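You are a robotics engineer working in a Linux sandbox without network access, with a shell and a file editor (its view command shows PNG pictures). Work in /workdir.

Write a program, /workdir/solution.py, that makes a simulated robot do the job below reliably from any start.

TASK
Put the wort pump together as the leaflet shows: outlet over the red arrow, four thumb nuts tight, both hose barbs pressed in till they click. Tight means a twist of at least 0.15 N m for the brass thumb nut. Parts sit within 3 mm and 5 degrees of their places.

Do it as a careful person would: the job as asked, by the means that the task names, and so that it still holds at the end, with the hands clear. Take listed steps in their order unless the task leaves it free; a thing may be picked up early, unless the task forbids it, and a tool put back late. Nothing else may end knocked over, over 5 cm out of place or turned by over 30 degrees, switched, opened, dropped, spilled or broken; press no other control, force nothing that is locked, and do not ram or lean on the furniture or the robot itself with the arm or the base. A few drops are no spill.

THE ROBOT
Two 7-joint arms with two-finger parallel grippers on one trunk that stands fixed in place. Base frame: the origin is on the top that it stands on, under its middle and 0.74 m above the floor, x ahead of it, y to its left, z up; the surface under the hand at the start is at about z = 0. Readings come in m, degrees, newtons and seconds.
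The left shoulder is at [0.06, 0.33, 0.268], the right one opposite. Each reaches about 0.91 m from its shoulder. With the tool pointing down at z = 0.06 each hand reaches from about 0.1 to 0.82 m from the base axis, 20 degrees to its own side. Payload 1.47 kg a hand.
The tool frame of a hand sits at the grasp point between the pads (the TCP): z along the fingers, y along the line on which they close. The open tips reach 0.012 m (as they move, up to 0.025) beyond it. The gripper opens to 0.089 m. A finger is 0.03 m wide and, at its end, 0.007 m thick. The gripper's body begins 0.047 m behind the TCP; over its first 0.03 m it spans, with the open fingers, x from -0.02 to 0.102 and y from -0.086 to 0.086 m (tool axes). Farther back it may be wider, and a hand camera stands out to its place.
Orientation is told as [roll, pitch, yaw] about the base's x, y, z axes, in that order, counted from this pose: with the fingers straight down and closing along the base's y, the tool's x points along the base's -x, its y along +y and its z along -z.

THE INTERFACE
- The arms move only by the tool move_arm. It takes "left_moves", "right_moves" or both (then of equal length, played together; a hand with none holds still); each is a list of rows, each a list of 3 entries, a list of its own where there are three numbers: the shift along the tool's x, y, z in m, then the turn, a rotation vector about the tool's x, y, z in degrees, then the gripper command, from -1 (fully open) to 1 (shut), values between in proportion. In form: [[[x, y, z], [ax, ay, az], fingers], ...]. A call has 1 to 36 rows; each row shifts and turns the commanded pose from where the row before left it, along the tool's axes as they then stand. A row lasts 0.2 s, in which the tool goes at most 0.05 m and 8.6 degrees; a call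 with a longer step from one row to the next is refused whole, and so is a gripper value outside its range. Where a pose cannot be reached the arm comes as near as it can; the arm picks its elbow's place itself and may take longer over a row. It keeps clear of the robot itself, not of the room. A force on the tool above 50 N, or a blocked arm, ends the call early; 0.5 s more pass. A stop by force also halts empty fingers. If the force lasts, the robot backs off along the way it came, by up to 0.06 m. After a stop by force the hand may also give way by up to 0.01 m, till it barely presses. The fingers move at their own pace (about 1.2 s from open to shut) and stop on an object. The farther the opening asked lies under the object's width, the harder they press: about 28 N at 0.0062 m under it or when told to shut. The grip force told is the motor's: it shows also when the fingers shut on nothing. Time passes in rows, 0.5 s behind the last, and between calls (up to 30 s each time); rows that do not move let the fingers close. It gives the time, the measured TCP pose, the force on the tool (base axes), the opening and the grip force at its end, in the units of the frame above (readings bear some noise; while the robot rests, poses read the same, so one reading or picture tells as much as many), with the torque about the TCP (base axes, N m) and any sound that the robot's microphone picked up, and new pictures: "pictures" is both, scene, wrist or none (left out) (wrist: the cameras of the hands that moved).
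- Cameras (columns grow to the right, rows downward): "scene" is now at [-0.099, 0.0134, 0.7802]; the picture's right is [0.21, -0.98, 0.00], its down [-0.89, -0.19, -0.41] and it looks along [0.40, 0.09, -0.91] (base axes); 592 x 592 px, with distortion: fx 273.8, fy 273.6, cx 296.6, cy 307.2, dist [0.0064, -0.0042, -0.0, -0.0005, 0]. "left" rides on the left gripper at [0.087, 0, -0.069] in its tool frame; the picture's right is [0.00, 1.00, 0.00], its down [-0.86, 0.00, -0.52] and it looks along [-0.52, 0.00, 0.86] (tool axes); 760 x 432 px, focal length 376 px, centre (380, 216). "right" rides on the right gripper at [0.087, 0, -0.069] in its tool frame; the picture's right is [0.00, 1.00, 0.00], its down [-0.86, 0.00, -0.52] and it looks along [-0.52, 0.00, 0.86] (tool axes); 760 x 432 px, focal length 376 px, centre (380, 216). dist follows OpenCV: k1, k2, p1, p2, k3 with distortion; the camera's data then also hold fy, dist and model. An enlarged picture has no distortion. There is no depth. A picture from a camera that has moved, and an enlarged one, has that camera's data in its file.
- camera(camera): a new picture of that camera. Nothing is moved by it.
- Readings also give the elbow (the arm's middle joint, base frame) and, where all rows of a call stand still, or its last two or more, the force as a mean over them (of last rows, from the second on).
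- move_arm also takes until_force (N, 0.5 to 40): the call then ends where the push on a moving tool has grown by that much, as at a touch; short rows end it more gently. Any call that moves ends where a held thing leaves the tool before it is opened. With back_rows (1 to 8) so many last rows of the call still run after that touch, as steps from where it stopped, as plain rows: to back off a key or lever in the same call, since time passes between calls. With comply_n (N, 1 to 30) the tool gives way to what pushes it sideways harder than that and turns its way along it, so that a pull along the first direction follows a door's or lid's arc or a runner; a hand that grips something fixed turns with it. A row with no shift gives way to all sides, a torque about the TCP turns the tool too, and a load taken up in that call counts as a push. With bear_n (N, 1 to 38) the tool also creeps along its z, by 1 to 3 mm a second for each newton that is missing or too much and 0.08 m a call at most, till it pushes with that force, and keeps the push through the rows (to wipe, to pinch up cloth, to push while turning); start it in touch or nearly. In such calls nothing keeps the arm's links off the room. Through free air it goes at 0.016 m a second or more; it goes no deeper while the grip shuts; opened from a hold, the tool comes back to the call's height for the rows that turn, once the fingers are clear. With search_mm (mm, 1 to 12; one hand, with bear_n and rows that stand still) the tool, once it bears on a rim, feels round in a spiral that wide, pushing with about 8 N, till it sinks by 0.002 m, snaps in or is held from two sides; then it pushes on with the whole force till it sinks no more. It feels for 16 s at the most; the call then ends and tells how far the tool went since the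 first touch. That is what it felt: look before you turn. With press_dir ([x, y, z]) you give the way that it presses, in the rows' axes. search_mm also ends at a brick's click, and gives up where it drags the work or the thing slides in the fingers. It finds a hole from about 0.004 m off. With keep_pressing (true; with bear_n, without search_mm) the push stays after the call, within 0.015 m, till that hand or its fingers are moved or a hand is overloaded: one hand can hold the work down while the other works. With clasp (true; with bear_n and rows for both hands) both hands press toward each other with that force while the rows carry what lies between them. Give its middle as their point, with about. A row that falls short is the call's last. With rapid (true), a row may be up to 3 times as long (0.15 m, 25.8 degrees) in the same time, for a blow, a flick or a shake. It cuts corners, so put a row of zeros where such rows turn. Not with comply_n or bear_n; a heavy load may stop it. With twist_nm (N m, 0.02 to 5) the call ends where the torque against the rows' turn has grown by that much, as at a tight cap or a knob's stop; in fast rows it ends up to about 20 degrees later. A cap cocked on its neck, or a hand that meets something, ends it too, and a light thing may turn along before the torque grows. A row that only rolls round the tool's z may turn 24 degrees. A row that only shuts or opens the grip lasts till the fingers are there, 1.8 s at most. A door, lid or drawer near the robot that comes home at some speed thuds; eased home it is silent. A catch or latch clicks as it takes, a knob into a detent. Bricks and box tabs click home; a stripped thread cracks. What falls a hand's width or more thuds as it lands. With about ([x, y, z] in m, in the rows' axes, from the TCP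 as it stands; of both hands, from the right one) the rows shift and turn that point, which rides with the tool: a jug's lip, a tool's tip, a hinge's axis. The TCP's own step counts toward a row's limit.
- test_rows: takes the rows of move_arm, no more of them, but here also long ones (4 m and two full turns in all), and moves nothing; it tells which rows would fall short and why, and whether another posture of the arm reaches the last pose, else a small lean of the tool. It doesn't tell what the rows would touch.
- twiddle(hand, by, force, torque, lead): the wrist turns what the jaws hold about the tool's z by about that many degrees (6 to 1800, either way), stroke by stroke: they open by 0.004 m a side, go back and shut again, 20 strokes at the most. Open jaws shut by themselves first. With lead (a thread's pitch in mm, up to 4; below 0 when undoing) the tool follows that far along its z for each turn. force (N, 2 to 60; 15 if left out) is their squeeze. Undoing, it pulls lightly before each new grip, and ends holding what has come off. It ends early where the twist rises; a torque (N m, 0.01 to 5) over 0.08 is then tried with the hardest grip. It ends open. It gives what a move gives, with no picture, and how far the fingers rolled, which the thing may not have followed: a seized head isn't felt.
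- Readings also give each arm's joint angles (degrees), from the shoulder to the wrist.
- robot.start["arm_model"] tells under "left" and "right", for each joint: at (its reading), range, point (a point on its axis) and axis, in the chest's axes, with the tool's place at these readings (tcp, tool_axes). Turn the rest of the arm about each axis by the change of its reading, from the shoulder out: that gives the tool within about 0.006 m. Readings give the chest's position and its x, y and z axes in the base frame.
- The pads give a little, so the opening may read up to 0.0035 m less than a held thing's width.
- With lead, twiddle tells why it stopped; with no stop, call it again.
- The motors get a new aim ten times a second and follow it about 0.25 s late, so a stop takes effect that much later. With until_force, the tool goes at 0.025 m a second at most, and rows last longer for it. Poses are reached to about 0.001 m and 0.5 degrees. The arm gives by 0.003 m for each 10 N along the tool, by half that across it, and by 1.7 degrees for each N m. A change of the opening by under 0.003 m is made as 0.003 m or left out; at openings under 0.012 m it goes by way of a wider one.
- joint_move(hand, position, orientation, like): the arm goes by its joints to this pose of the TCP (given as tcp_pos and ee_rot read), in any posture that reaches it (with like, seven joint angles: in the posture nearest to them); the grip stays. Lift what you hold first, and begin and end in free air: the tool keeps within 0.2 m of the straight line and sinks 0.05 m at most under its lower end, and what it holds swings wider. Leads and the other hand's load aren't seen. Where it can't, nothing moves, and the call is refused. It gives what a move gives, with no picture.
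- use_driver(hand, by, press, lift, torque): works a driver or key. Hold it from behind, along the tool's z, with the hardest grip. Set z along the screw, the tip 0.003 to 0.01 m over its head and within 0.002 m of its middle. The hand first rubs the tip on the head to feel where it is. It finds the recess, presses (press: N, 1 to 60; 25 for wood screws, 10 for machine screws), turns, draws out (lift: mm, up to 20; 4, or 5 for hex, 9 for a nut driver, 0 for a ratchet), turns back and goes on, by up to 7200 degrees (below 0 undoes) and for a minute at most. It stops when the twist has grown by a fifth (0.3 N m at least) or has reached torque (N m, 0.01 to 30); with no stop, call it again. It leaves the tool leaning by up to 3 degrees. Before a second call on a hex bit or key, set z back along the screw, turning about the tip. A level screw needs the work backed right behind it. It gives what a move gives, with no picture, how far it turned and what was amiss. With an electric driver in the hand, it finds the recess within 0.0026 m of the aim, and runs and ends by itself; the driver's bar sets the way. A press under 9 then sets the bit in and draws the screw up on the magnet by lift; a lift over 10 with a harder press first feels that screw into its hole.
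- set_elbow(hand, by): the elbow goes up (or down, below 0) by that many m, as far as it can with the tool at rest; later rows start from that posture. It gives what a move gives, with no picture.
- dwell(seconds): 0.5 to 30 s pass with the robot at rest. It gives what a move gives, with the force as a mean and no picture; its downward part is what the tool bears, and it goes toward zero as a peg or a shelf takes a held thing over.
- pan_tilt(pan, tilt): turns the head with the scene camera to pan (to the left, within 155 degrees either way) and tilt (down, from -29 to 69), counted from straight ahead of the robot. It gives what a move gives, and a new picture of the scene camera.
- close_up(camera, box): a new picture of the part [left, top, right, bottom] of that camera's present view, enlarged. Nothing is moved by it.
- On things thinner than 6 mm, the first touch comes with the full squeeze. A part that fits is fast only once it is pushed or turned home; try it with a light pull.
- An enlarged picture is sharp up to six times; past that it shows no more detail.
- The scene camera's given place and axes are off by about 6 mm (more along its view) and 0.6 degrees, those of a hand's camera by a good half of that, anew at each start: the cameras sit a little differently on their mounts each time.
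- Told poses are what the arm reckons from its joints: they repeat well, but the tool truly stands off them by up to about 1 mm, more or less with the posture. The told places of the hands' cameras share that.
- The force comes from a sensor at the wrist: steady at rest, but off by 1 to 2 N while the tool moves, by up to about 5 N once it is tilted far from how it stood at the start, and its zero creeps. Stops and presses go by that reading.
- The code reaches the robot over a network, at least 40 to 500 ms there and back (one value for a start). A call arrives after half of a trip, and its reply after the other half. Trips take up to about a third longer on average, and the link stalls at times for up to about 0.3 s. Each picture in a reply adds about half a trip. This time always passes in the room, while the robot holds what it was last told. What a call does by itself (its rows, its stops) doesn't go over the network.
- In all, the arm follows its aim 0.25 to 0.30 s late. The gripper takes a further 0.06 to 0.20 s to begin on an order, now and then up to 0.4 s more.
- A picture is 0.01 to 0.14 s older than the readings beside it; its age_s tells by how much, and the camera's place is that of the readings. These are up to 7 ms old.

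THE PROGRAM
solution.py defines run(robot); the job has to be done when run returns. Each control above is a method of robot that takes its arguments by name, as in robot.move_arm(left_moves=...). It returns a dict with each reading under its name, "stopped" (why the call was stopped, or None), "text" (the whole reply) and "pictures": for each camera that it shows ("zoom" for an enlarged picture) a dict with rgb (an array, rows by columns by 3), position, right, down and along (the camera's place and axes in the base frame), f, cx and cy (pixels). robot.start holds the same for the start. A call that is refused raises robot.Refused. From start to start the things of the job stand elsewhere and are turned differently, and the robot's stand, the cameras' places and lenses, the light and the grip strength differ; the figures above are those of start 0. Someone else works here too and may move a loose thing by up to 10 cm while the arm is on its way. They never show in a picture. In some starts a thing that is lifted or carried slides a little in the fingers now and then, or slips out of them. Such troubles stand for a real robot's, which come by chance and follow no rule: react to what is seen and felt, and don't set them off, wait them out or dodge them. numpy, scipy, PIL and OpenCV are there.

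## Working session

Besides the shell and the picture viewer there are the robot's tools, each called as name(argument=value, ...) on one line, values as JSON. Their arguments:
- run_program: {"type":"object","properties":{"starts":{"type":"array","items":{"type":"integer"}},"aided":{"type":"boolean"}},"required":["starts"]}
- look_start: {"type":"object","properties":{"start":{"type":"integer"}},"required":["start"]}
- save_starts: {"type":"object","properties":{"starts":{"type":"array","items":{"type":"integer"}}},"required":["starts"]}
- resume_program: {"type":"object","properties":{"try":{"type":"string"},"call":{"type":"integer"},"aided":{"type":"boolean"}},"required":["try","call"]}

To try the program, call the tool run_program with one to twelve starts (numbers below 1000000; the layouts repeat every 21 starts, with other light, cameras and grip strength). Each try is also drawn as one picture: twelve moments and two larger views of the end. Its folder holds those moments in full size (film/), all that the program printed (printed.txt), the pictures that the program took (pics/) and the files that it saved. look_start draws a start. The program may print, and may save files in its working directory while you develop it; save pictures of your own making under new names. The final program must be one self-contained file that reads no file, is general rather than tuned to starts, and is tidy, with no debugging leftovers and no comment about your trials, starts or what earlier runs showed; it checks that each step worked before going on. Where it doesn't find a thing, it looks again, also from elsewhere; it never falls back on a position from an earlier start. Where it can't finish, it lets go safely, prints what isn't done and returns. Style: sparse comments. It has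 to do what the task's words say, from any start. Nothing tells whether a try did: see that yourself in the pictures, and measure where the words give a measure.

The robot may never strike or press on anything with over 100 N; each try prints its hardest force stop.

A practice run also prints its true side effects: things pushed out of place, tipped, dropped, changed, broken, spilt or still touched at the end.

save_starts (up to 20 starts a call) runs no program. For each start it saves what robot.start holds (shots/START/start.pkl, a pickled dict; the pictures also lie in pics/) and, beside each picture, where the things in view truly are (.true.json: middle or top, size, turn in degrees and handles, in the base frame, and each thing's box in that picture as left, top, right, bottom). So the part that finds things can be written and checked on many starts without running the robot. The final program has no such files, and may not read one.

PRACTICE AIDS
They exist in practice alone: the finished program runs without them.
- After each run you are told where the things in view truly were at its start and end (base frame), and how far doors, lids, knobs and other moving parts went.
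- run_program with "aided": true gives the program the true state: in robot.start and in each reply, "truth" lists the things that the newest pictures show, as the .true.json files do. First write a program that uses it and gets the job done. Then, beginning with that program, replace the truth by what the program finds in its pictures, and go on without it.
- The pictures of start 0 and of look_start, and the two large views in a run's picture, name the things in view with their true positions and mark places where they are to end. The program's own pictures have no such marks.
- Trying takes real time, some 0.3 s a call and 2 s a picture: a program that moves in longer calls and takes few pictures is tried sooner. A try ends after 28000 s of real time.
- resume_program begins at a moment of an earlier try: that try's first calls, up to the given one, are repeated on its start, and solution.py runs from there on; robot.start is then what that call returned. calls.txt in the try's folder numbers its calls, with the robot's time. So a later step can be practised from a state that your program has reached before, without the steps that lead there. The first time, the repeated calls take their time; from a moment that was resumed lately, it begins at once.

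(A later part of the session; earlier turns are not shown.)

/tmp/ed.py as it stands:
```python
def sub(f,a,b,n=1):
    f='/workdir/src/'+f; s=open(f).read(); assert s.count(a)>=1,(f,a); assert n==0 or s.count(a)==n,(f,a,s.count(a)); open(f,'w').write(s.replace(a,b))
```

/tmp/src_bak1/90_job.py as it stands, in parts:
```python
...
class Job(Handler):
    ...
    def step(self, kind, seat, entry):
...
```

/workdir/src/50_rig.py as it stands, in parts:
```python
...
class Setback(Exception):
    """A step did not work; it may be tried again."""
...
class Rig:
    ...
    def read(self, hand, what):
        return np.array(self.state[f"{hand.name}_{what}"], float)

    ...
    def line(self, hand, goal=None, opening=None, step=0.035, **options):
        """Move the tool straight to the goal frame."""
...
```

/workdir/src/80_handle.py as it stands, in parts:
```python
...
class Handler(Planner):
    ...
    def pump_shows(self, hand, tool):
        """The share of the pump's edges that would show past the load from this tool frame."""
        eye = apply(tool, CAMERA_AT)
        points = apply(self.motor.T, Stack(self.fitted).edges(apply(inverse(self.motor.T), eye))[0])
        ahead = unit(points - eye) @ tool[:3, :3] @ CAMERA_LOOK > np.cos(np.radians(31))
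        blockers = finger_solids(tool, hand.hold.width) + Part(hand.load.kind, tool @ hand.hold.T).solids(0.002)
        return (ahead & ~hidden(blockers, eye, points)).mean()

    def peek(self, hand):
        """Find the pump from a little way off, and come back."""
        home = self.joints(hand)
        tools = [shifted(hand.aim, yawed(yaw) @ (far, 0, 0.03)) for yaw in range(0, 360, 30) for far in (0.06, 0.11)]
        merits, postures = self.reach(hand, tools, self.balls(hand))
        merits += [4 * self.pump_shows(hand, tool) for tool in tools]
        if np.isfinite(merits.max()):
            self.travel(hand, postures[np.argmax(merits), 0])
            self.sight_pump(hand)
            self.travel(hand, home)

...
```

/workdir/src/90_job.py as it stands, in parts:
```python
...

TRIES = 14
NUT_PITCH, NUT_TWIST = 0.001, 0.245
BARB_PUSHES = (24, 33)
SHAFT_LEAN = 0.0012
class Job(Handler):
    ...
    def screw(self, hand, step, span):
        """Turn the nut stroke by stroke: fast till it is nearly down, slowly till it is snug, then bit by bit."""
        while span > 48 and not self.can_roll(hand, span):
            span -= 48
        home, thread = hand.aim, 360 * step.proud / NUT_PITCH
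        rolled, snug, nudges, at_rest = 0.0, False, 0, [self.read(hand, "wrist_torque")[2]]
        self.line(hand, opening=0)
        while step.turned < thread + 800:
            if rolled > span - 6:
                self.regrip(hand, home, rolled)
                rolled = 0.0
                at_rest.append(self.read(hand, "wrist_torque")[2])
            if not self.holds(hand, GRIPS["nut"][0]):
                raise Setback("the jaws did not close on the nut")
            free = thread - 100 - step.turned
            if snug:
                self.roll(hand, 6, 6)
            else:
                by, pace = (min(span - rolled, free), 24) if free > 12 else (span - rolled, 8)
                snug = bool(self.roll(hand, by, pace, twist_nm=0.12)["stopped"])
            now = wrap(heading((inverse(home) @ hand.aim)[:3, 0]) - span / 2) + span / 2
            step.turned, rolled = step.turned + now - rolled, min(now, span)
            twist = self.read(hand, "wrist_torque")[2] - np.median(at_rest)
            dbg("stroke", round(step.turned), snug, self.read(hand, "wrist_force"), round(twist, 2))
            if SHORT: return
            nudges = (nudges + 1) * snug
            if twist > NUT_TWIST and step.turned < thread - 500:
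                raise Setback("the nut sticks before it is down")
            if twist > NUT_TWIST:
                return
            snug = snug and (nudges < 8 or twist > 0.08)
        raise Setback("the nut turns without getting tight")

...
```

```bash
cd /workdir; cat src/20_shapes.py src/30_space.py
```

```text
# ---------------------------------------------------------------- shapes

class Solid:
    """A box or a cylinder, given by a frame and half sizes, with or without a bore along its z."""

    def __init__(self, T, half, cylinder=False, margin=0.0, bore=0.0):
        self.T, self.half, self.cylinder, self.margin, self.bore = T, np.asarray(half, float), cylinder, margin, bore

    def at(self, T, margin=0.0):
        return Solid(T @ self.T, self.half, self.cylinder, self.margin + margin, self.bore)

    def local(self, points):
        return (points - self.T[:3, 3]) @ self.T[:3, :3]

    def distance(self, points):
        p = self.local(points)
        x, y, z = p[..., 0], p[..., 1], np.abs(p[..., 2]) - self.half[2]
        if self.cylinder:
            x = np.hypot(x, y) - self.half[0]
            y = np.minimum(x, 0)
        else:
            x, y = np.abs(x) - self.half[0], np.abs(y) - self.half[1]
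        outside = np.sqrt(np.maximum(x, 0) ** 2 + np.maximum(y, 0) ** 2 + np.maximum(z, 0) ** 2)
        distance = outside + np.minimum(np.maximum(np.maximum(x, y), z), 0)
        if self.bore:
            distance = np.maximum(distance, self.bore - np.hypot(p[..., 0], p[..., 1]))
        return distance - self.margin

    def hides(self, eye, points):
        """Which of the points this solid hides from the eye."""
        half = self.half + self.margin - np.minimum(0.0002, 0.4 * self.half)
        start = self.local(eye)
        ray = self.local(points) - start + 1e-12
        near, far = (-half - start) / ray, (half - start) / ray
        enter, leave = np.minimum(near, far), np.maximum(near, far)
        if self.cylinder:
            a, b = (ray[:, :2] ** 2).sum(1), ray[:, :2] @ start[:2]
            square = b * b - a * (start[:2] @ start[:2] - half[0] ** 2)
            root = np.sqrt(np.maximum(square, 0))
            enter[:, 0], leave[:, 0] = (-b - root) / a, (-b + root) / a
        enter, leave = np.maximum(enter.max(1), 0), np.minimum(leave.min(1), 1)
        if not self.bore:
            return enter < leave
        widest = np.maximum(*(np.linalg.norm(start[:2] + t[:, None] * ray[:, :2], axis=1) for t in (enter, leave)))
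        return (enter < leave) & (widest > self.bore + 0.0002)

    def corners(self):
        a = np.radians(np.arange(45, 405, 22.5 if self.cylinder else 90))
        ring = np.c_[np.cos(a), np.sin(a), np.ones_like(a)] * (1 if self.cylinder else (2 ** 0.5, 2 ** 0.5, 1))
        return apply(self.T, np.vstack([ring, ring * (1, 1, -1)]) * self.half)


class Balls:
    def __init__(self, centres, radii):
        self.centres, self.radii = centres, radii

    def hides(self, eye, points):
        rays, offsets = points - eye, self.centres - eye
        t = np.clip(rays @ offsets.T / (rays ** 2).sum(1, keepdims=True), 0, 1)
        misses = np.linalg.norm(t[..., None] * rays[:, None] - offsets, axis=2)
        return ((misses < self.radii) & (t > 0)).any(1)


def box(low, high, margin=0.0, bore=0.0):
    low, high = np.array(low, float), np.array(high, float)
    return Solid(frame(p=(low + high) / 2), (high - low) / 2, False, margin, bore)


def post(radius, bottom, top, x=0.0, y=0.0, margin=0.0, bore=0.0):
    return Solid(frame(p=(x, y, (bottom + top) / 2)), (radius, radius, (top - bottom) / 2), True, margin, bore)


class Shape:
    """A part's solids and the edges that show in a picture. Sizes are given in mm."""

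    def __init__(self, height, radius, symmetry=0):
        self.height, self.radius, self.symmetry = height / 1000, radius / 1000, symmetry
        self.middle = UP * self.height / 2
        self.solids, self.cones = [], []
        self.points, self.tangents = np.zeros((0, 3)), np.zeros((0, 3))
        self.spacing = float(np.clip(radius / 9, 1.2, 5))

    def _add(self, points, tangents):
        self.points = np.vstack([self.points, np.array(points) / 1000])
        self.tangents = np.vstack([self.tangents, tangents])
        return self

    def rings(self, *circles, x=0, y=0):
        for r, z in circles:
            a = np.linspace(0, 2 * np.pi, max(14, int(2 * np.pi * r / self.spacing)), endpoint=False)
            self._add(np.c_[x + r * np.cos(a), y + r * np.sin(a), z + 0 * a], np.c_[-np.sin(a), np.cos(a), 0 * a])
        return self

    def lathe(self, *profile, x=0, y=0, bore=0, edges=True):
        for (r0, z0), (r1, z1) in zip(profile, profile[1:]):
            if z1 > z0:
                self.solids.append(post(*np.array([min(r0, r1), z0, z1, x, y]) / 1000, bore=bore / 1000))
            if edges and z1 > z0 + 2:
                self.cones.append((x, y, r0, z0, r1, z1))
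        return self.rings(*profile, x=x, y=y) if edges else self

    def slab(self, x0, x1, y0, y1, z0, z1, bore=0, edges=True):
        self.solids.append(box(np.array([x0, y0, z0]) / 1000, np.array([x1, y1, z1]) / 1000, bore=bore / 1000))
        corners = np.array([(x0, y0), (x1, y0), (x1, y1), (x0, y1), (x0, y0)], float)
        for z in (z0, z1) if edges else ():
            for a, b in zip(corners, corners[1:]):
                t = np.linspace(0.04, 0.96, int(np.linalg.norm(b - a) / self.spacing))[:, None]
                self._add(np.c_[a + t * (b - a), z + 0 * t], np.tile([*unit(b - a), 0], (len(t), 1)))
        return self

    def bolt_holes(self, *circles):
        for x, y in STUDS_MM:
            self.rings(*circles, x=x, y=y)
        return self

    def edges(self, eye):
        """Points and tangents of the edges that an eye sees, all in the part's frame."""
        points, tangents = [self.points], [self.tangents]
        for x, y, r0, z0, r1, z1 in self.cones:
            towards = eye[:2] * 1000 - (x, y)
            spread = np.arccos(min(1, r0 / max(np.linalg.norm(towards), 1e-6)))
            t = np.linspace(0.1, 0.9, max(2, int((z1 - z0) / self.spacing)))[:, None]
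            for a in np.arctan2(towards[1], towards[0]) + np.array([spread, -spread]):
                p, q = (np.array([x + r * np.cos(a), y + r * np.sin(a), z]) for r, z in ((r0, z0), (r1, z1)))
                points.append((p + t * (q - p)) / 1000)
                tangents.append(np.tile(unit(q - p), (len(t), 1)))
        points, tangents = np.vstack(points), np.vstack(tangents)
        seen = ~hidden(self.solids, eye, points) & (np.abs((unit(points - eye) * tangents).sum(1)) < 0.93)
        return points[seen], tangents[seen]


def hidden(solids, eye, points):
    result = np.zeros(len(points), bool)
    for solid in solids:
        result |= solid.hides(eye, points)
    return result


STUDS_MM = ((34, 34), (-34, -34), (34, -34), (-34, 34))


def build_shapes():
    motor = (Shape(131, 60, 360).slab(-75, 75, -60, 60, 0, 8).lathe((37, 8), (37, 78), bore=18.8, edges=False)
             .slab(-44, 44, -44, 44, 78, 88, bore=18.8).rings((18.8, 88)))
    for x, y in STUDS_MM:
        motor.lathe((3, 88), (3, 130), (2, 131), x=x, y=y)
    barb = Shape(45, 14).lathe((5.3, 0), (6.45, 1.1), (6.45, 12), (10, 12), (11, 13), (11, 23), (10, 24), (6.5, 24),
                               (5, 31), (6.5, 31), (5, 38), (6.5, 38), (4.9, 45))
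    return {
        "motor": motor,
        "board": Shape(28, 110, 360).slab(-100, 100, -85, 85, 0, 28)
        .rings((7.5, 28), x=-70, y=55).rings((7.5, 28), y=55),
        "housing": Shape(50, 40, 360).lathe((18, 0), (18, 22), bore=14.5, edges=False)
        .slab(-44, 44, -44, 44, 22, 28, bore=14.5).bolt_holes((3.7, 28))
        .lathe((29, 28), (29, 40), (24.6, 40), (24.6, 46), bore=21.5).rings((21.5, 46))
        .slab(29, 52, -6.5, 6.5, 26, 39, edges=False).lathe((11, 24), (11, 49.7), x=62).rings((6.9, 49.8), x=62),
        "shaft": Shape(48, 9).lathe((3.4, 0), (4, 0.6), (4, 47.4), (3.4, 48)),
        "washer": Shape(5, 11).lathe((10.5, 0), (11, 0.5), (11, 4.5), (10.5, 5))
        .rings((5.1, 5), (5.1, 0)),
        "impeller": Shape(23, 20).lathe((13, 0), (13, 13), (20, 13), (20, 15), (8, 15), (8, 23))
        .rings((4.6, 22.8), (4.6, 0.2)),
        "seal": Shape(6, 29).lathe((29, 0.4), (29, 5.6), bore=25).rings((25.2, 5.7)),
        "sleeve": Shape(18, 9).lathe((6.4, 0), (7, 0.6), (7, 17.4), (6.4, 18)).rings((4, 18), (4, 0)),
        "cover": Shape(28, 40, 90).slab(-44, 44, -44, 44, 0, 8).bolt_holes((3.7, 8))
        .lathe((12, 8), (12, 27.6)).rings((6.9, 27.7)),
        "nut": Shape(16, 11).lathe((8, 0), (8, 4), (10.3, 4), (11.2, 4.9), (11.2, 15.2), (10.3, 16))
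        .rings((3.8, 16), (3.8, 0)),
        "red barb": barb,
        "blue barb": barb,
    }


SHAPES = build_shapes()
COUNTS = {"housing": 1, "shaft": 1, "washer": 2, "impeller": 1, "seal": 1, "sleeve": 4, "cover": 1, "nut": 4,
          "red barb": 1, "blue barb": 1}
REVERSIBLE = ("shaft", "washer", "seal", "sleeve")


class Part:
    """A part in its frame. One that may have fallen is doubtful till it has been located from several sides."""

    def __init__(self, kind, T, score=0.0):
        self.kind, self.T, self.shape, self.score = kind, T, SHAPES[kind], score
        self.seat = None
        self.doubtful = self.located = False

    @property
    def middle(self):
        return apply(self.T, self.shape.middle)

    @property
    def tilt(self):
        return float(np.degrees(np.arccos(np.clip(self.T[2, 2], -1, 1))))

    @property
    def bottom(self):
        return min(solid.corners()[:, 2].min() for solid in self.solids())

    def solids(self, margin=0.0):
        return [solid.at(self.T, margin) for solid in self.shape.solids]

    def halo(self):
        """Points around the part's top, from which to tell how much of it would show."""
        a = np.radians(np.arange(0, 360, 30))
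        top = max(solid.corners()[:, 2].max() for solid in self.solids())
        return np.c_[self.middle[:2] + self.shape.radius * np.c_[np.cos(a), np.sin(a)], 0 * a + top + 0.001]


def posed(kind, R, middle):
    return frame(R, middle - R @ SHAPES[kind].middle)


class Stack:
    """The motor with the parts on it, as one shape."""

    middle, radius = SHAPES["motor"].middle, SHAPES["motor"].radius

    def __init__(self, fitted):
        self.members = [(SHAPES["motor"], np.eye(4))] + [(part.shape, part.seat) for part in fitted]

    def edges(self, eye):
        solids = [[s.at(seat) for s in shape.solids] for shape, seat in self.members]
        points, tangents = [], []
        for i, (shape, seat) in enumerate(self.members):
            p, t = shape.edges(apply(inverse(seat), eye))
            p, t = apply(seat, p), t @ seat[:3, :3].T
            seen = ~hidden([s for group in solids[:i] + solids[i + 1:] for s in group], eye, p)
            points.append(p[seen])
            tangents.append(t[seen])
        return np.vstack(points), np.vstack(tangents)


# ---------------------------------------------------------------- free space

BENCH = (0.85, 1.2)
LEAFLET_WIDTH, LEAFLET_SLANT, LEAFLET_LEAN = 0.42, 0.30, 25.0
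TABLE = box((-3, -3, -1), (3, 3, 0))
SELF_BERTH, CAMERA_BERTH = 0.027, 0.006
CAMERA_MAST = [post(0.056, 0, 0.07, margin=0.004), box((-0.1, -0.03, 0.07), (0.07, 0.03, 0.112), 0.003),
               post(0.038, 0.07, 0.125, x=-0.092, margin=0.003),
               Solid(frame(turn((0, 1, 0), -13), (-0.085, 0, 0.45)), (0.034, 0.018, 0.37), margin=0.004),
               box((-0.2, -0.08, 0.72), (-0.05, 0.08, 0.9))]


def hand_balls(width, shut_to=None):
    """Balls (x, y, z, radius) in the tool frame that fill the gripper and its camera."""
    h, tip = width / 2, tip_reach(shut_to or width)
    balls = [(0, 0, -0.14, 0.046), (0.093, 0, -0.086, 0.028), (0.06, 0, -0.105, 0.018), (-0.046, 0, -0.106, 0.022)]
    for s in (1, -1):
        balls += [(x, s * (h + 0.0035), tip - z, 0.004)
                  for x in (-0.011, -0.004, 0.004, 0.011) for z in (0.004, 0.012)]
        balls += [(x, s * (h + 0.008), tip - z, 0.009) for x in (-0.008, 0.008) for z in (0.026, 0.039)]
        balls += [(x, s * (h + 0.011), tip - 0.055, 0.013) for x in (-0.006, 0.006)]
        balls += [(0, s * (0.045 + 0.65 * h), -0.057, 0.018), (0, s * 0.026, -0.074, 0.035),
                  (0, s * 0.018, -0.11, 0.041), (-0.049, s * 0.008, -0.088, 0.015), (0, s * 0.045, -0.168, 0.013)]
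    return np.array(balls)


def finger_solids(tool, width):
    h, tip = width / 2, tip_reach(width)
    solids = []
    for s in (1, -1):
        for thick, z0, z1 in ((0.008, tip - 0.02, tip), (0.019, tip - 0.07, tip - 0.016)):
            y0, y1 = sorted((s * (h + 0.001), s * (h + thick)))
            solids.append(box((-0.015, y0, z0), (0.015, y1, z1), 0.0008).at(tool))
    return solids


def placed_balls(tools, balls):
    tools = np.asarray(tools)
    return np.einsum("nij,mj->nmi", tools[:, :3, :3], balls[:, :3]) + tools[:, None, :3, 3]


def link_balls(arm, q):
    """Centres (n, m, 3) and radii of balls along the links, the column and upper arm first; and the tool frames."""
    points, axes, tools = arm.forward(q)
    shoulder, upper, elbow, wrist, flange = (points[:, i] for i in (0, 2, 3, 4, 6))
    fore = wrist + axes[:, 4] * ((elbow - wrist) * axes[:, 4]).sum(1, keepdims=True)
    knuckle = flange - 0.097 * tools[:, :3, 2]
    bulge = 0.07 * arm.sense * axes[:, 1]
    balls = [(shoulder * (1, 1, k), r) for k, r in ((0.0, 0.064), (0.25, 0.054), (0.5, 0.054), (0.75, 0.054))]
    balls += [(shoulder, 0.058), (shoulder + bulge, 0.062)]
    balls += [(shoulder + (upper - shoulder) * k + bulge * b, 0.056) for k, b in ((0.3, 0.95), (0.5, 0.25), (0.75, 0))]
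    balls += [(elbow + s * 0.045 * axes[:, 3], 0.056) for s in (1, -1)]
    balls += [(fore + (wrist - fore) * k, 0.05) for k in (0.05, 0.25, 0.45, 0.65, 0.83)]
    balls += [(wrist + s * 0.025 * axes[:, 5], 0.048) for s in (1, -1)]
    balls += [(knuckle, 0.048), ((knuckle + flange) / 2, 0.042)]
    return np.stack([b[0] for b in balls], 1), np.array([b[1] for b in balls]), tools


def gap_to_solids(centres, radii, solids):
    """Least gap between each row of balls and any of the solids."""
    gap = np.full(len(centres), 0.2)
    flat = centres.reshape(-1, 3)
    floor = (centres[..., 2] - radii).min(0)
    for solid in solids:
        top = solid.T[2, 3] + np.abs(solid.T[2, :3]) @ solid.half + solid.margin
        near = floor < top + 0.06
        if len(flat) and near.any():
            gap = np.minimum(gap, (solid.distance(centres[:, near]) - radii[near]).min(1))
    return gap


def gap_between(centres, radii, others, other_radii):
    square = ((centres ** 2).sum(-1)[:, :, None] + (others ** 2).sum(-1)[:, None, :]
              - 2 * centres @ others.transpose(0, 2, 1))
    return (np.sqrt(np.maximum(square, 0)) - radii[:, None] - other_radii).min((1, 2))


def arm_balls(arm, q, balls):
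    links, radii, tools = link_balls(arm, q)
    return np.hstack([links, placed_balls(tools, balls)]), np.r_[radii, balls[:, 3]]


def arm_gaps(arm, q, balls, solids, other):
    """For each posture the gaps of the links and those of the hand: to the solids, the other arm and its own arm."""
    links, radii, tools = link_balls(arm, q)
    hand = placed_balls(tools, balls)
    link_gaps = [gap_to_solids(links[:, 4:], radii[4:], solids),
                 gap_between(links[:, 4:], radii[4:], *other) - SELF_BERTH / 2,
                 gap_between(links[:, -4:], radii[-4:], links[:, :7], radii[:7]) + 0.012]
    hand_gaps = [gap_to_solids(hand[:, some], balls[some, 3], solids) for some in (slice(-1), slice(-1, None))]
    for centres, sizes in (other, (links[:, :9], radii[:9])):
        berths = np.tile(SELF_BERTH * (np.arange(len(sizes)) > 0), (len(balls), 1))
        berths[balls[:, 0] > 0.05, 1:4] = CAMERA_BERTH
        hand_gaps.append(gap_between(hand, balls[:, 3], centres, sizes + berths))
    return np.transpose(link_gaps), np.transpose(hand_gaps)


def scattered_postures(arm, ends, rng):
    """Postures above the two ends, and folded ones between them."""
    tools = arm.forward(ends)[2]
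    offsets = np.c_[rng.normal(0, 0.06, (60, 2)), rng.uniform(0.01, 0.22, 60)]
    goals = np.array([shifted(tools[i % 2], d) for i, d in enumerate(offsets)])
    near, reached = arm.solve(goals, ends[np.arange(60) % 2])
    free = ends[0] + rng.uniform(-0.2, 1.2, (260, 7)) * (ends[1] - ends[0])
    free[:, 0] += rng.normal(0, 25, 260)
    free[:, 1], free[:, 3] = rng.uniform(-60, 15, 260), rng.uniform(85, 150, 260)
    free[:, 4] *= 0.5
    free[:, 5] = 180 - free[:, 1] - free[:, 3]
    return np.clip(np.vstack([near[reached], free]), arm.low + 3, arm.high - 3)


def linking_postures(arm, ends, allowed, rng):
    """A chain of small moves between the two ends, found by growing a tree from each; empty if they do not meet."""
    trees, shares = [[[end]] for end in ends], np.linspace(0, 1, 13)[1:, None]
    for side in np.arange(50) % 2:
        mine, other = trees[side], trees[1 - side]
        tips = np.array([path[-1] for path in mine])
        met = [other[k] for k in rng.integers(len(other) // 2, len(other), 16)]
        sources = [np.argmin(np.linalg.norm(tips - path[-1], axis=1)) for path in met]
        sources += list(rng.integers(len(mine), size=32))
        strays = tips[sources[16:]] + rng.normal(0, 25, (32, 7)) * (rng.random((32, 7)) < 0.35)
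        moves = np.vstack([[path[-1] for path in met], np.clip(strays, arm.low + 3, arm.high - 3)]) - tips[sources]
        lengths = np.maximum(np.abs(moves).max(1) / 36, 1)
        q = tips[sources, None] + shares * (moves / lengths[:, None])[:, None]
        for k, steps in enumerate(np.cumprod(allowed(q.reshape(-1, 7)).reshape(-1, 12), 1).sum(1)):
            if k < 16 and steps == 12 and lengths[k] == 1:
                return np.array(mine[sources[k]] + met[k])
            if steps > 2:
                mine.append(mine[sources[k]] + [q[k, steps - 1 if steps == 12 else steps - 2]])
    return np.zeros((0, 7))


def find_route(arm, start, goal, gaps, wanted, rng):
    """Postures that lead from start to goal by straight joint moves with room to spare, or None."""
    ends = np.array([start, goal], float)
    end_gaps = gaps(ends)

    def allowed(q):
        away = np.abs(q[:, None] - ends).max(2, keepdims=True)
        return (gaps(q) >= np.minimum(wanted, (np.minimum(end_gaps, wanted) - 0.004 + 0.0007 * away).min(1))).all(1)

    def passable(a, b):
        return allowed(np.linspace(a, b, max(3, int(np.abs(b - a).max() / 3) + 2))).all()

    def by_way_of(stops):
        nodes, checked = np.vstack([ends, stops]), set()
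        heights = arm.forward(nodes)[2][:, 2, 3]
        length = (np.linalg.norm((nodes[:, None] - nodes) * (1, 1, 0.6, 1, 0.5, 0.5, 0.3), axis=2)
                  + 80 * np.abs(heights[:, None] + heights))
        for _ in range(400):
            total, before = dijkstra(length, indices=0, return_predecessors=True)
            if not np.isfinite(total[1]):
                break
            path = [1]
            while path[0]:
                path.insert(0, before[path[0]])
            for a, b in zip(path, path[1:]):
                if (a, b) not in checked and not passable(nodes[a], nodes[b]):
                    length[a, b] = length[b, a] = np.inf
                    break
                checked.add((a, b))
            else:
                return list(nodes[path[1:]])
        return None

    if passable(*ends):
        return [ends[1]]
    stops = scattered_postures(arm, ends, rng)
    return (by_way_of(stops[(gaps(stops) > np.minimum(wanted, end_gaps.min(0) + 0.01)).all(1)][:140])
            or by_way_of(linking_postures(arm, ends, allowed, rng)))
```

```bash
cd /workdir; cat > /tmp/e1.py <<'EOF'
exec(open('/tmp/ed.py').read())
sub('90_job.py','''NUT_PITCH, NUT_TWIST = 0.001, 0.245
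''','''NUT_PITCH = 0.001
''')
sub('90_job.py','''TRIES = 14
''','''def is_tight(twists):
    """The pads ride over the knurl at about 0.2 N m and readings are noisy: a lower twist has to show more often."""
    peak = np.mean(sorted(twists)[-3:])
    return twists[-1] > 0.245 or len(twists) >= 10 and peak > 0.2 or len(twists) >= 24 and peak > 0.175


TRIES = 14
''')
sub('90_job.py','''        rolled, snug, nudges, at_rest = 0.0, False, 0, [self.read(hand, "wrist_torque")[2]]
        self.line(hand, opening=0)
        while step.turned < thread + 800:
''','''        rolled, twists, at_rest = 0.0, [], [self.read(hand, "wrist_torque")[2]]
        step.turned = min(step.turned, thread)
        self.line(hand, opening=0)
        while step.turned < thread + 800 and len(twists) < 45:
''')
sub('90_job.py','''            free = thread - 100 - step.turned
''','''            free, snug = thread - 100 - step.turned, bool(twists)
''')
sub('90_job.py','''            nudges = (nudges + 1) * snug
            if twist > NUT_TWIST and step.turned < thread - 500:
                raise Setback("the nut sticks before it is down")
            if twist > NUT_TWIST:
                return
            snug = snug and (nudges < 8 or twist > 0.08)
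''','''            twists += [twist] * snug
            if twists and is_tight(twists):
                if step.turned < thread - 500:
                    raise Setback("the nut sticks before it is down")
                return
            if len(twists) > 8 and max(twists) < 0.1:
                twists = []
''')
# peek: no sighting where little of the pump would show
sub('80_handle.py','''        merits += [4 * self.pump_shows(hand, tool) for tool in tools]
''','''        shares = np.array([self.pump_shows(hand, tool) for tool in tools])
        merits = np.where(shares > 0.2, merits + 4 * shares, -np.inf)
''')
EOF
python /tmp/e1.py; cat /tmp/ed.py; grep -n "pump is not where" -B12 runs/030_start105/out.txt | cut -c1-200 | head -60; grep -n "no free way" -B3 runs/030_start117/out.txt | cut -c1-200 | head -30
```

```text
def sub(f,a,b,n=1):
    f='/workdir/src/'+f; s=open(f).read(); assert s.count(a)>=1,(f,a); assert n==0 or s.count(a)==n,(f,a,s.count(a)); open(f,'w').write(s.replace(a,b))
780-   547 joint r t1035.7 r3365 [0.2346, -0.2294, 0.4551] [-0.2, -0.2, 135.9] F [0.5, 0.9, -0.1] w 0.0195 0.0  
781-   548 move_ l t1038.9 r3371 [0.2479, 0.0054, 0.1982] [39.5, -26.5, 1.9] F [-1.3, 0.0, 0.2] w 0.0216 28.0  left joints allow a turn about the tool's z of: [90.0, -260.0]
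782-   549 joint l t1040.1 r3373 [0.2473, 0.0049, 0.1978] [39.5, -26.5, 1.8] F [-1.6, -0.7, 0.4] w 0.0216 27.8  
783-   550 move_ l t1043.1 r3380 [0.2422, 0.1221, 0.4351] [101.8, -89.8, -36.4] F [-1.9, -0.5, 0.1] w 0.0216 28.0  left joints allow a turn about the tool's z of: [120.0, -220.0]
784-   551 move_ l t1045.8 r3385 [0.247, 0.1417, 0.2339] [103.6, -89.8, -38.1] F [-1.4, -0.4, 0.2] w 0.0216 27.9  left joints allow a turn about the tool's z of: [160.0, -200.0]
785-   552 close_up {'camera': 'left', 'box': [184, 189, 590, 420]} 
786-in hand blue barb 0.94 0.93 shift [ 0.5  0.5 -1. ] [-0.1  0.3 -0.2] turn [0. 0. 0.] [-0.   0.8 -0. ]
787-   553 move_ l t1048.8 r3394 [0.2616, 0.1488, 0.2827] [86.9, -89.8, -21.3] F [-1.3, 0.3, 0.2] w 0.0216 28.6  left joints allow a turn about the tool's z of: [150.0, -200.0]
788-   554 move_ l t1050.1 r3397 [0.2992, 0.1725, 0.2637] [124.8, -89.9, -59.4] F [-2.3, -0.1, 0.0] w 0.0216 28.0  left joints allow a turn about the tool's z of: [150.0, -200.0]
789-   555 close_up {'camera': 'left', 'box': [0, 0, 760, 432]} 
790-pump 0.0 0.0 [ 0.   0.  -0.9] 0.16
791-   556 move_ l t1051.6 r3402 [0.299, 0.172, 0.2644] [124.3, -89.8, -59.0] F [-2.1, -0.6, 0.0] w 0.0216 28.1 {'until_force': 12} left joints allow a turn about the tool's z of: [150.0, -200.0]
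792:SETBACK the pump is not where it was 
--
809-   571 move_ l t1074.9 r3468 [0.2884, 0.2449, 0.3215] [-1.9, -45.9, 116.3] F [-0.9, -0.5, 0.7] w 0.0216 27.7  left joints allow a turn about the tool's z of: [150.0, -250.0]
810-   572 joint l t1076.4 r3471 [0.2882, 0.2446, 0.3213] [-1.8, -46.0, 116.3] F [-1.2, -0.2, 0.4] w 0.0216 27.7  
811-   573 move_ l t1079.3 r3477 [0.2474, 0.1416, 0.2341] [132.2, -89.7, -67.0] F [-1.7, -0.1, 0.3] w 0.0216 27.4  left joints allow a turn about the tool's z of: [190.0, -200.0]
812-   574 joint l t1080.6 r3479 [0.2474, 0.1415, 0.2338] [129.7, -89.9, -64.5] F [-1.9, -0.3, 0.1] w 0.0216 27.6  
813-   575 close_up {'camera': 'left', 'box': [185, 190, 591, 420]} 
814-in hand blue barb 0.93 0.93 shift [ 0.8  0.4 -1. ] [ 0.1  0.2 -0.2] turn [0. 0. 0.] [0.  0.6 0. ]
815-   576 joint r t1083.5 r3488 [0.202, -0.187, 0.455] [-0.2, 0.0, 149.9] F [0.4, 0.8, 0.4] w 0.0195 0.0  
816-   577 move_ l t1084.9 r3491 [0.1949, 0.1114, 0.2644] [122.1, -89.8, -56.9] F [-2.0, 0.1, 0.0] w 0.0216 27.8  left joints allow a turn about the tool's z of: [160.0, -200.0]
817-   578 joint l t1085.9 r3493 [0.1951, 0.1116, 0.2645] [132.8, -89.8, -67.5] F [-2.0, 0.1, -0.1] w 0.0216 27.8  
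818-   579 close_up {'camera': 'left', 'box': [0, 0, 760, 432]} 
819-pump 0.0 0.0 [ 0.   0.  -0.9] 0.16
820-   580 move_ l t1087.5 r3497 [0.1952, 0.1115, 0.2645] [130.8, -89.8, -65.6] F [-2.0, 0.1, -0.1] w 0.0216 27.7 {'until_force': 12} left joints allow a turn about the tool's z of: [160.0, -200.0]
821:SETBACK the pump is not where it was 
144-   101 camera {'camera': 'right'} 
145-inspect impeller [-0.06  0.03  0.01] 184
146-   102 joint l t170.8 r347 [0.112, 0.1353, 0.4553] [0.2, -0.1, -136.8] F [0.4, -0.2, 0.0] w 0.0888 0.2  
147:SETBACK no free way for the right arm 
148-inspect impeller [-0.11  0.01  0.01] 181
149:SETBACK no free way for the right arm 
--
152-inspect impeller [ 0.65 -0.08  0.01] 162
153-inspect impeller [-0.24 -0.01  0.01] 156
154-   103 joint l t202.1 r425 [0.1606, 0.1556, 0.4551] [0.1, -0.2, -124.5] F [-0.2, -0.8, -0.1] w 0.0888 0.0  
155:SETBACK no free way for the right arm 
```

```bash
cd /workdir; cat src/45_detect.py
```

```text
# ---------------------------------------------------------------- finding parts

ON_SIDE, UPSIDE_DOWN = turn((0, 1, 0), 90), turn((0, 1, 0), 180)
BOARD_TOP = 0.028

# kind: colour, least share of that colour, least edge match, height in the parts board, radius on which it lies
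LOOKS = {
    "motor": ("blue", 0.1, 0.28, None, None),
    "board": ("wood", 0.5, 0.3, None, None),
    "housing": ("dark", 0.4, 0.35, None, None),
    "cover": ("white", 0.4, 0.42, None, None),
    "impeller": ("orange", 0.45, 0.35, None, None),
    "seal": ("red", 0.12, 0.45, 0.036, None),
    "red barb": ("red", 0.6, 0.2, None, 0.011),
    "blue barb": ("blue", 0.6, 0.2, None, 0.011),
    "nut": ("yellow", 0.25, 0.5, None, 0.0112),
    "washer": ("green", 0.35, 0.55, 0.036, None),
    "sleeve": ("white", 0.3, 0.5, None, 0.007),
    "shaft": ("white", 0.12, 0.25, 0.004, 0.004),
}


def colour_masks(view):
    """For each colour, masks of the pixels that have it, the strictest first."""
    red, blue = np.moveaxis(chroma(view.rgb), 2, 0)
    green = greenness(view.rgb)
    light = view.smooth[..., 1] - np.median(view.smooth[..., 1][green] if green.any() else view.smooth[..., 1])
    plain = (np.abs(red) < 0.13) & (np.abs(blue) < 0.22) & ~green
    yellow = (red > -0.14) & (red + blue < -0.42) & (blue < -0.45)
    glare = (view.rgb[..., :2].min(2) > 215) & (blue < red - 0.02)
    depth = cv2.GaussianBlur(red + blue, (0, 0), 1.2)
    window = 2 * int(np.clip(0.008 * view.scale(view.hit(view.size / 2, 0)), 3, 60)) + 1
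    usual = cv2.medianBlur(np.clip(128 + 128 * depth[::4, ::4], 0, 255).astype(np.uint8), window) / 128 - 1
    return {
        "blue": [(blue - red > 0.4) & (blue > 0.12)],
        "red": [(red > 0.45) & (red + blue > 0.25)],
        "orange": [(red > r) & (blue < b) & (red + blue < 0.15) for r, b in ((0.25, -0.42), (0.12, -0.22))],
        "yellow": [yellow, yellow | glare | (red > -0.05) & (red + blue < -0.25)],
        "wood": [(red > 0.06) & (red < 0.4) & (blue < -0.12) & (blue > -0.6)],
        "green": [green & (depth < cv2.resize(usual, tuple(view.size)) - 0.08)],
        "white": [plain & (light > -0.45), plain & (light > 0.1)],
        "dark": [~green & (np.abs(red) < 0.25) & (np.abs(blue) < 0.25) & (light < -0.3)],
    }


def silhouette(view, solids):
    mask = np.zeros(view.rgb.shape[:2], np.uint8)
    for solid in solids:
        cv2.fillConvexPoly(mask, cv2.convexHull(np.round(view.project(solid.corners())).astype(np.int32)), 1)
    return mask > 0


def resting_poses(kind, on_board, fallen):
    """How a part may rest: (axes, height of its origin, range of yaws that look different)."""
    shape, (stowed, side) = SHAPES[kind], LOOKS[kind][3:]
    floor = BOARD_TOP if on_board else 0.0
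    upright = (np.eye(3), floor, min(shape.symmetry, 180 if kind in ("motor", "board") else 360))
    lying = [(ON_SIDE, floor + side, 180 if kind in ("sleeve", "shaft") else 360)] if side else []
    if stowed:
        poses = [(np.eye(3), stowed, 0)] if on_board else []
        return poses + (lying or [upright]) if fallen else poses
    if on_board and not fallen:
        return []
    if "barb" in kind:
        return lying + [upright] * fallen
    if fallen and kind in ("nut", "impeller", "cover"):
        lying.append((UPSIDE_DOWN, floor + shape.height, shape.symmetry))
    return [upright] + lying * fallen


def yaw_spread(shape, T):
    """The spread of a fit in which a part stays on what it rests on."""
    turns = shape.symmetry or abs(T[2, 2]) < 0.9
    return 0.003, 0.003, 0, 0, 0, 4.0 if turns else 0


def overlap(view, part, mask):
    """How well a part's silhouette and the mask around it cover each other, from 0 to 1."""
    extent = max(np.linalg.norm(solid.corners() - part.middle, axis=1).max() for solid in part.solids())
    ticks = np.linspace(-1.2, 1.2, 60) * extent * view.scale(part.middle)
    pixels = view.project(part.middle) + np.stack(np.meshgrid(ticks, ticks), -1).reshape(-1, 2)
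    u, v = np.round(pixels[view.shows(view.hit(pixels, part.middle[2]))]).astype(int).T
    patches = cv2.morphologyEx(mask.astype(np.uint8), cv2.MORPH_CLOSE, np.ones((5, 5), np.uint8))
    contours = cv2.findContours(patches, cv2.RETR_EXTERNAL, cv2.CHAIN_APPROX_SIMPLE)[0]
    patch, inside = cv2.drawContours(patches, contours, -1, 1, -1)[v, u] > 0, silhouette(view, part.solids())[v, u]
    return (patch & inside).sum() / max((patch | inside).sum(), 1)


def distinct(trials, count):
    """The best of the (match, frame) trials, leaving out those that are turned much like a better one."""
    kept = []
    for match, T in sorted(trials, key=lambda trial: -trial[0]):
        if len(kept) < count and all(angle_between(T, other) > 14 for _, other in kept):
            kept.append((match, T))
    return kept


def match_at(view, kind, mask, pixel, poses):
    """The part, in one of the poses, that best matches the edges and the mask near this pixel; or None."""
    shape, trials, options = SHAPES[kind], [], []
    least_share, least_match = LOOKS[kind][1:3]
    for R, z, yaws in poses:
        middle = (R @ shape.middle)[2]
        at = view.hit(pixel, z + (0.01 if kind == "motor" else middle)) * (1, 1, 0) + UP * (z + middle)
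        trials += [align(view, shape, posed(kind, yawed(yaw) @ R, at), 0.9 * max(shape.radius, shape.height / 2))
                   for yaw in np.arange(0, max(yaws, 1), 6 if shape.radius > 0.03 else 12)]
    for match, T in distinct(trials, 6):
        if match < 0.5 * least_match:
            break
        part = Part(kind, fit(view, shape, T, yaw_spread(shape, T), reach=0.05 * shape.radius + 0.001)[1])
        match, shown = align(view, shape, part.T, 0)[0], view.outline(shape, part.T)[3]
        inside = silhouette(view, part.solids())
        around = grown(inside, 0.25 * shape.radius * view.scale(part.middle) + 2) & ~grown(inside, 1)
        if match < least_match or shown < 0.25 or not inside.any() or not around.any():
            continue
        share, spill = mask[inside].mean(), mask[around].mean()
        part.score = match * min(1.0, (share - spill) / (1.5 * least_share))
        if share > max(least_share * shown, 1.7 * spill):
            options.append(part)
    return max(options, key=lambda part: part.score * overlap(view, part, mask) ** 2, default=None)


def on_bench(bench, point):
    x, y, _ = apply(inverse(bench), point)
    return -BENCH[0] - 0.01 < x < 0.01 and abs(y) < BENCH[1] / 2 + 0.01


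def grown(mask, pixels):
    return cv2.dilate(mask.astype(np.uint8), np.ones((2 * int(pixels) + 1,) * 2, np.uint8)) > 0


def blobs_of(view, mask, radius, least=0.15):
    """The middles of the patches in a mask that could be a part of this radius."""
    mask = cv2.morphologyEx(mask.astype(np.uint8), cv2.MORPH_CLOSE, np.ones((3, 3), np.uint8))
    _, _, stats, centres = cv2.connectedComponentsWithStats(mask)
    return [centres[i] for i in 1 + np.argsort(-stats[1:, 4])[:60]
            if least < stats[i, 4] / (view.scale(view.hit(centres[i], 0.02)) * radius) ** 2 < 16]


def detect(view, kinds, bench, known=(), fallen=()):
    """The parts of these kinds that show in a view, the best matches first. Fallen kinds may lie otherwise."""
    masks, candidates, found = colour_masks(view), [], []
    board = next((p for p in known if p.kind == "board"), None)
    taken = silhouette(view, [s for p in known if p is not board for s in p.solids()])
    free = ~grown(taken, 0.003 * view.scale(view.hit(view.size / 2, 0)))
    view = view.behind(s for p in known for s in p.solids())
    for kind, mask in [(k, m & free) for k in kinds for m in masks[LOOKS[k][0]]]:
        for pixel in blobs_of(view, mask, SHAPES[kind].radius):
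            spot = view.hit(pixel, 0.035)
            done = any(p.kind == kind and inside[tuple(pixel[::-1].astype(int))] for p, inside in candidates)
            if done or not on_bench(bench, spot) or not view.shows(spot[None])[0]:
                continue
            on_board = board is not None and board.solids()[0].distance(spot * (1, 1, 0)) < 0.001
            part = match_at(view, kind, mask, pixel, resting_poses(kind, on_board, kind in fallen))
            if part:
                candidates.append((part, silhouette(view, part.solids())))
    for part, inside in sorted(candidates, key=lambda candidate: -candidate[0].score):
        if not any((inside & other).sum() > 0.5 * min(inside.sum(), other.sum()) for _, other in found):
            found.append((part, inside))
    return [part for part, _ in found]


def traces_of(view, kind, bench, known):
    """Places, on the bench or on the known parts, that have the colour and about the size of a part of this kind."""
    colour, radius, places = LOOKS[kind][0], SHAPES[kind].radius, []
    alike = silhouette(view, [s for part in known if LOOKS[part.kind][0] == colour for s in part.solids(0.003)])
    mask = colour_masks(view)[colour][0] & ~grown(alike, 0.003 * view.scale(view.hit(view.size / 2, 0)))
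    supports = [s for part in known for s in part.solids()] + [TABLE]
    for pixel in blobs_of(view, mask, radius, 0.5):
        line = np.array([view.hit(pixel, z) for z in np.arange(0.15, 0, -0.003)])
        place = line[np.argmax(gap_to_solids(line[:, None], np.zeros(1), supports) < 0.007)]
        label = colour == "red" and any(p.kind == "motor" and p.solids()[0].distance(place) < 0.009 for p in known)
        if on_bench(bench, place) and view.shows(place[None])[0] and not label:
            places.append(place)
    return places


def meeting_point(views, pixels, near):
    across = [np.eye(3) - np.outer(ray, ray) for ray in (view.rays(pixel) for view, pixel in zip(views, pixels))]
    return np.linalg.solve(sum(across) + 1e-3 * np.eye(3), sum(A @ v.eye for A, v in zip(across, views)) + 1e-3 * near)


def attitudes(kind):
    """Axes in which a part may have come to rest on uneven ground."""
    symmetry = SHAPES[kind].symmetry
    for tilt in range(0, 46 if symmetry else 91 if kind in REVERSIBLE else 181, 15):
        for towards in np.linspace(0, 360, max(1, round(24 * np.sin(np.radians(tilt)))), endpoint=False):
            yield from (yawed(towards) @ turn((0, 1, 0), tilt) @ yawed(yaw) for yaw in range(0, symmetry or 1, 12))


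def settled(kind, T):
    """The frame, with a round part's y axis level, and moved to a way of resting if it is near to one."""
    part, axis = Part(kind, T), T[:3, 2]
    if not part.shape.symmetry:
        axis = -axis if kind in REVERSIBLE and axis[2] < 0 else axis
        T = posed(kind, yawed(heading(axis)) @ turn((0, 1, 0), np.degrees(np.arccos(axis[2]))), part.middle)
    for R, z, _ in resting_poses(kind, False, True) + resting_poses(kind, True, True):
        rest = posed(kind, yawed(heading(T[:3, 1]) - 90) @ R, part.middle)
        if angle_between(rest, T) < 6 and abs(rest[2, 3] - z) < 0.002:
            return shifted(rest, (z - rest[2, 3]) * UP)
    return T


def triangulate(views, kind, near):
    """The frame of a part that lies anyhow near a point, from views from several sides; or None."""
    shape, trials, options = SHAPES[kind], [], []
    size = max(shape.radius, shape.height / 2)
    masks = [colour_masks(view)[LOOKS[kind][0]][0] for view in views]
    blobs = [min(blobs_of(view, mask, shape.radius, 0.5), default=None,
                 key=lambda pixel: np.linalg.norm(pixel - view.project(near))) for view, mask in zip(views, masks)]
    starts = [near]
    if sum(blob is not None for blob in blobs) > 1:
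        starts.append(meeting_point(*zip(*[pair for pair in zip(views, blobs) if pair[1] is not None]), near))
    if np.linalg.norm(starts[-1] - near) < size:
        starts = starts[-1:]
    for start, R in [(start, R) for start in starts for R in attitudes(kind)]:
        slid = [align(view, shape, posed(kind, R, start), min(size, 0.012) + 0.003, view.T[:3, 2]) for view in views]
        middle = meeting_point(views, [view.project(apply(T, shape.middle)) for view, (_, T) in zip(views, slid)], start)
        trials.append((sum(match for match, _ in slid), posed(kind, R, middle)))
    spread = (0.004, 0.004, 0.004, 8, 8, 8)
    for _, T in distinct(trials, 12):
        first = 0.12 * size * views[0].scale(near) + 4
        x, share = adjust(shape, views, lambda y: [nudged(T, y, pivot=shape.middle)] * len(views), spread,
                          [first, first, first / 1.5, first / 2.5, 2.5, 2])
        part = Part(kind, nudged(T, x, pivot=shape.middle))
        match = np.mean([align(view, shape, part.T, 0.0005)[0] for view in views])
        cover = np.mean([overlap(view, part, mask) for view, mask in zip(views, masks)])
        options.append((match * (0.1 + cover) ** 2, match, share, part))
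    _, match, share, part = max(options, key=lambda option: option[0])
    dbg("located", kind, round(match, 2), round(share, 2), part.middle.round(4), round(part.tilt), round(heading(part.T[:3, 2])))
    for view in views: keep(view, shape, part.T, f"locate{views.index(view)}")
    return settled(kind, part.T) if match > 0.35 and share > 0.3 and part.bottom > -0.003 else None
```

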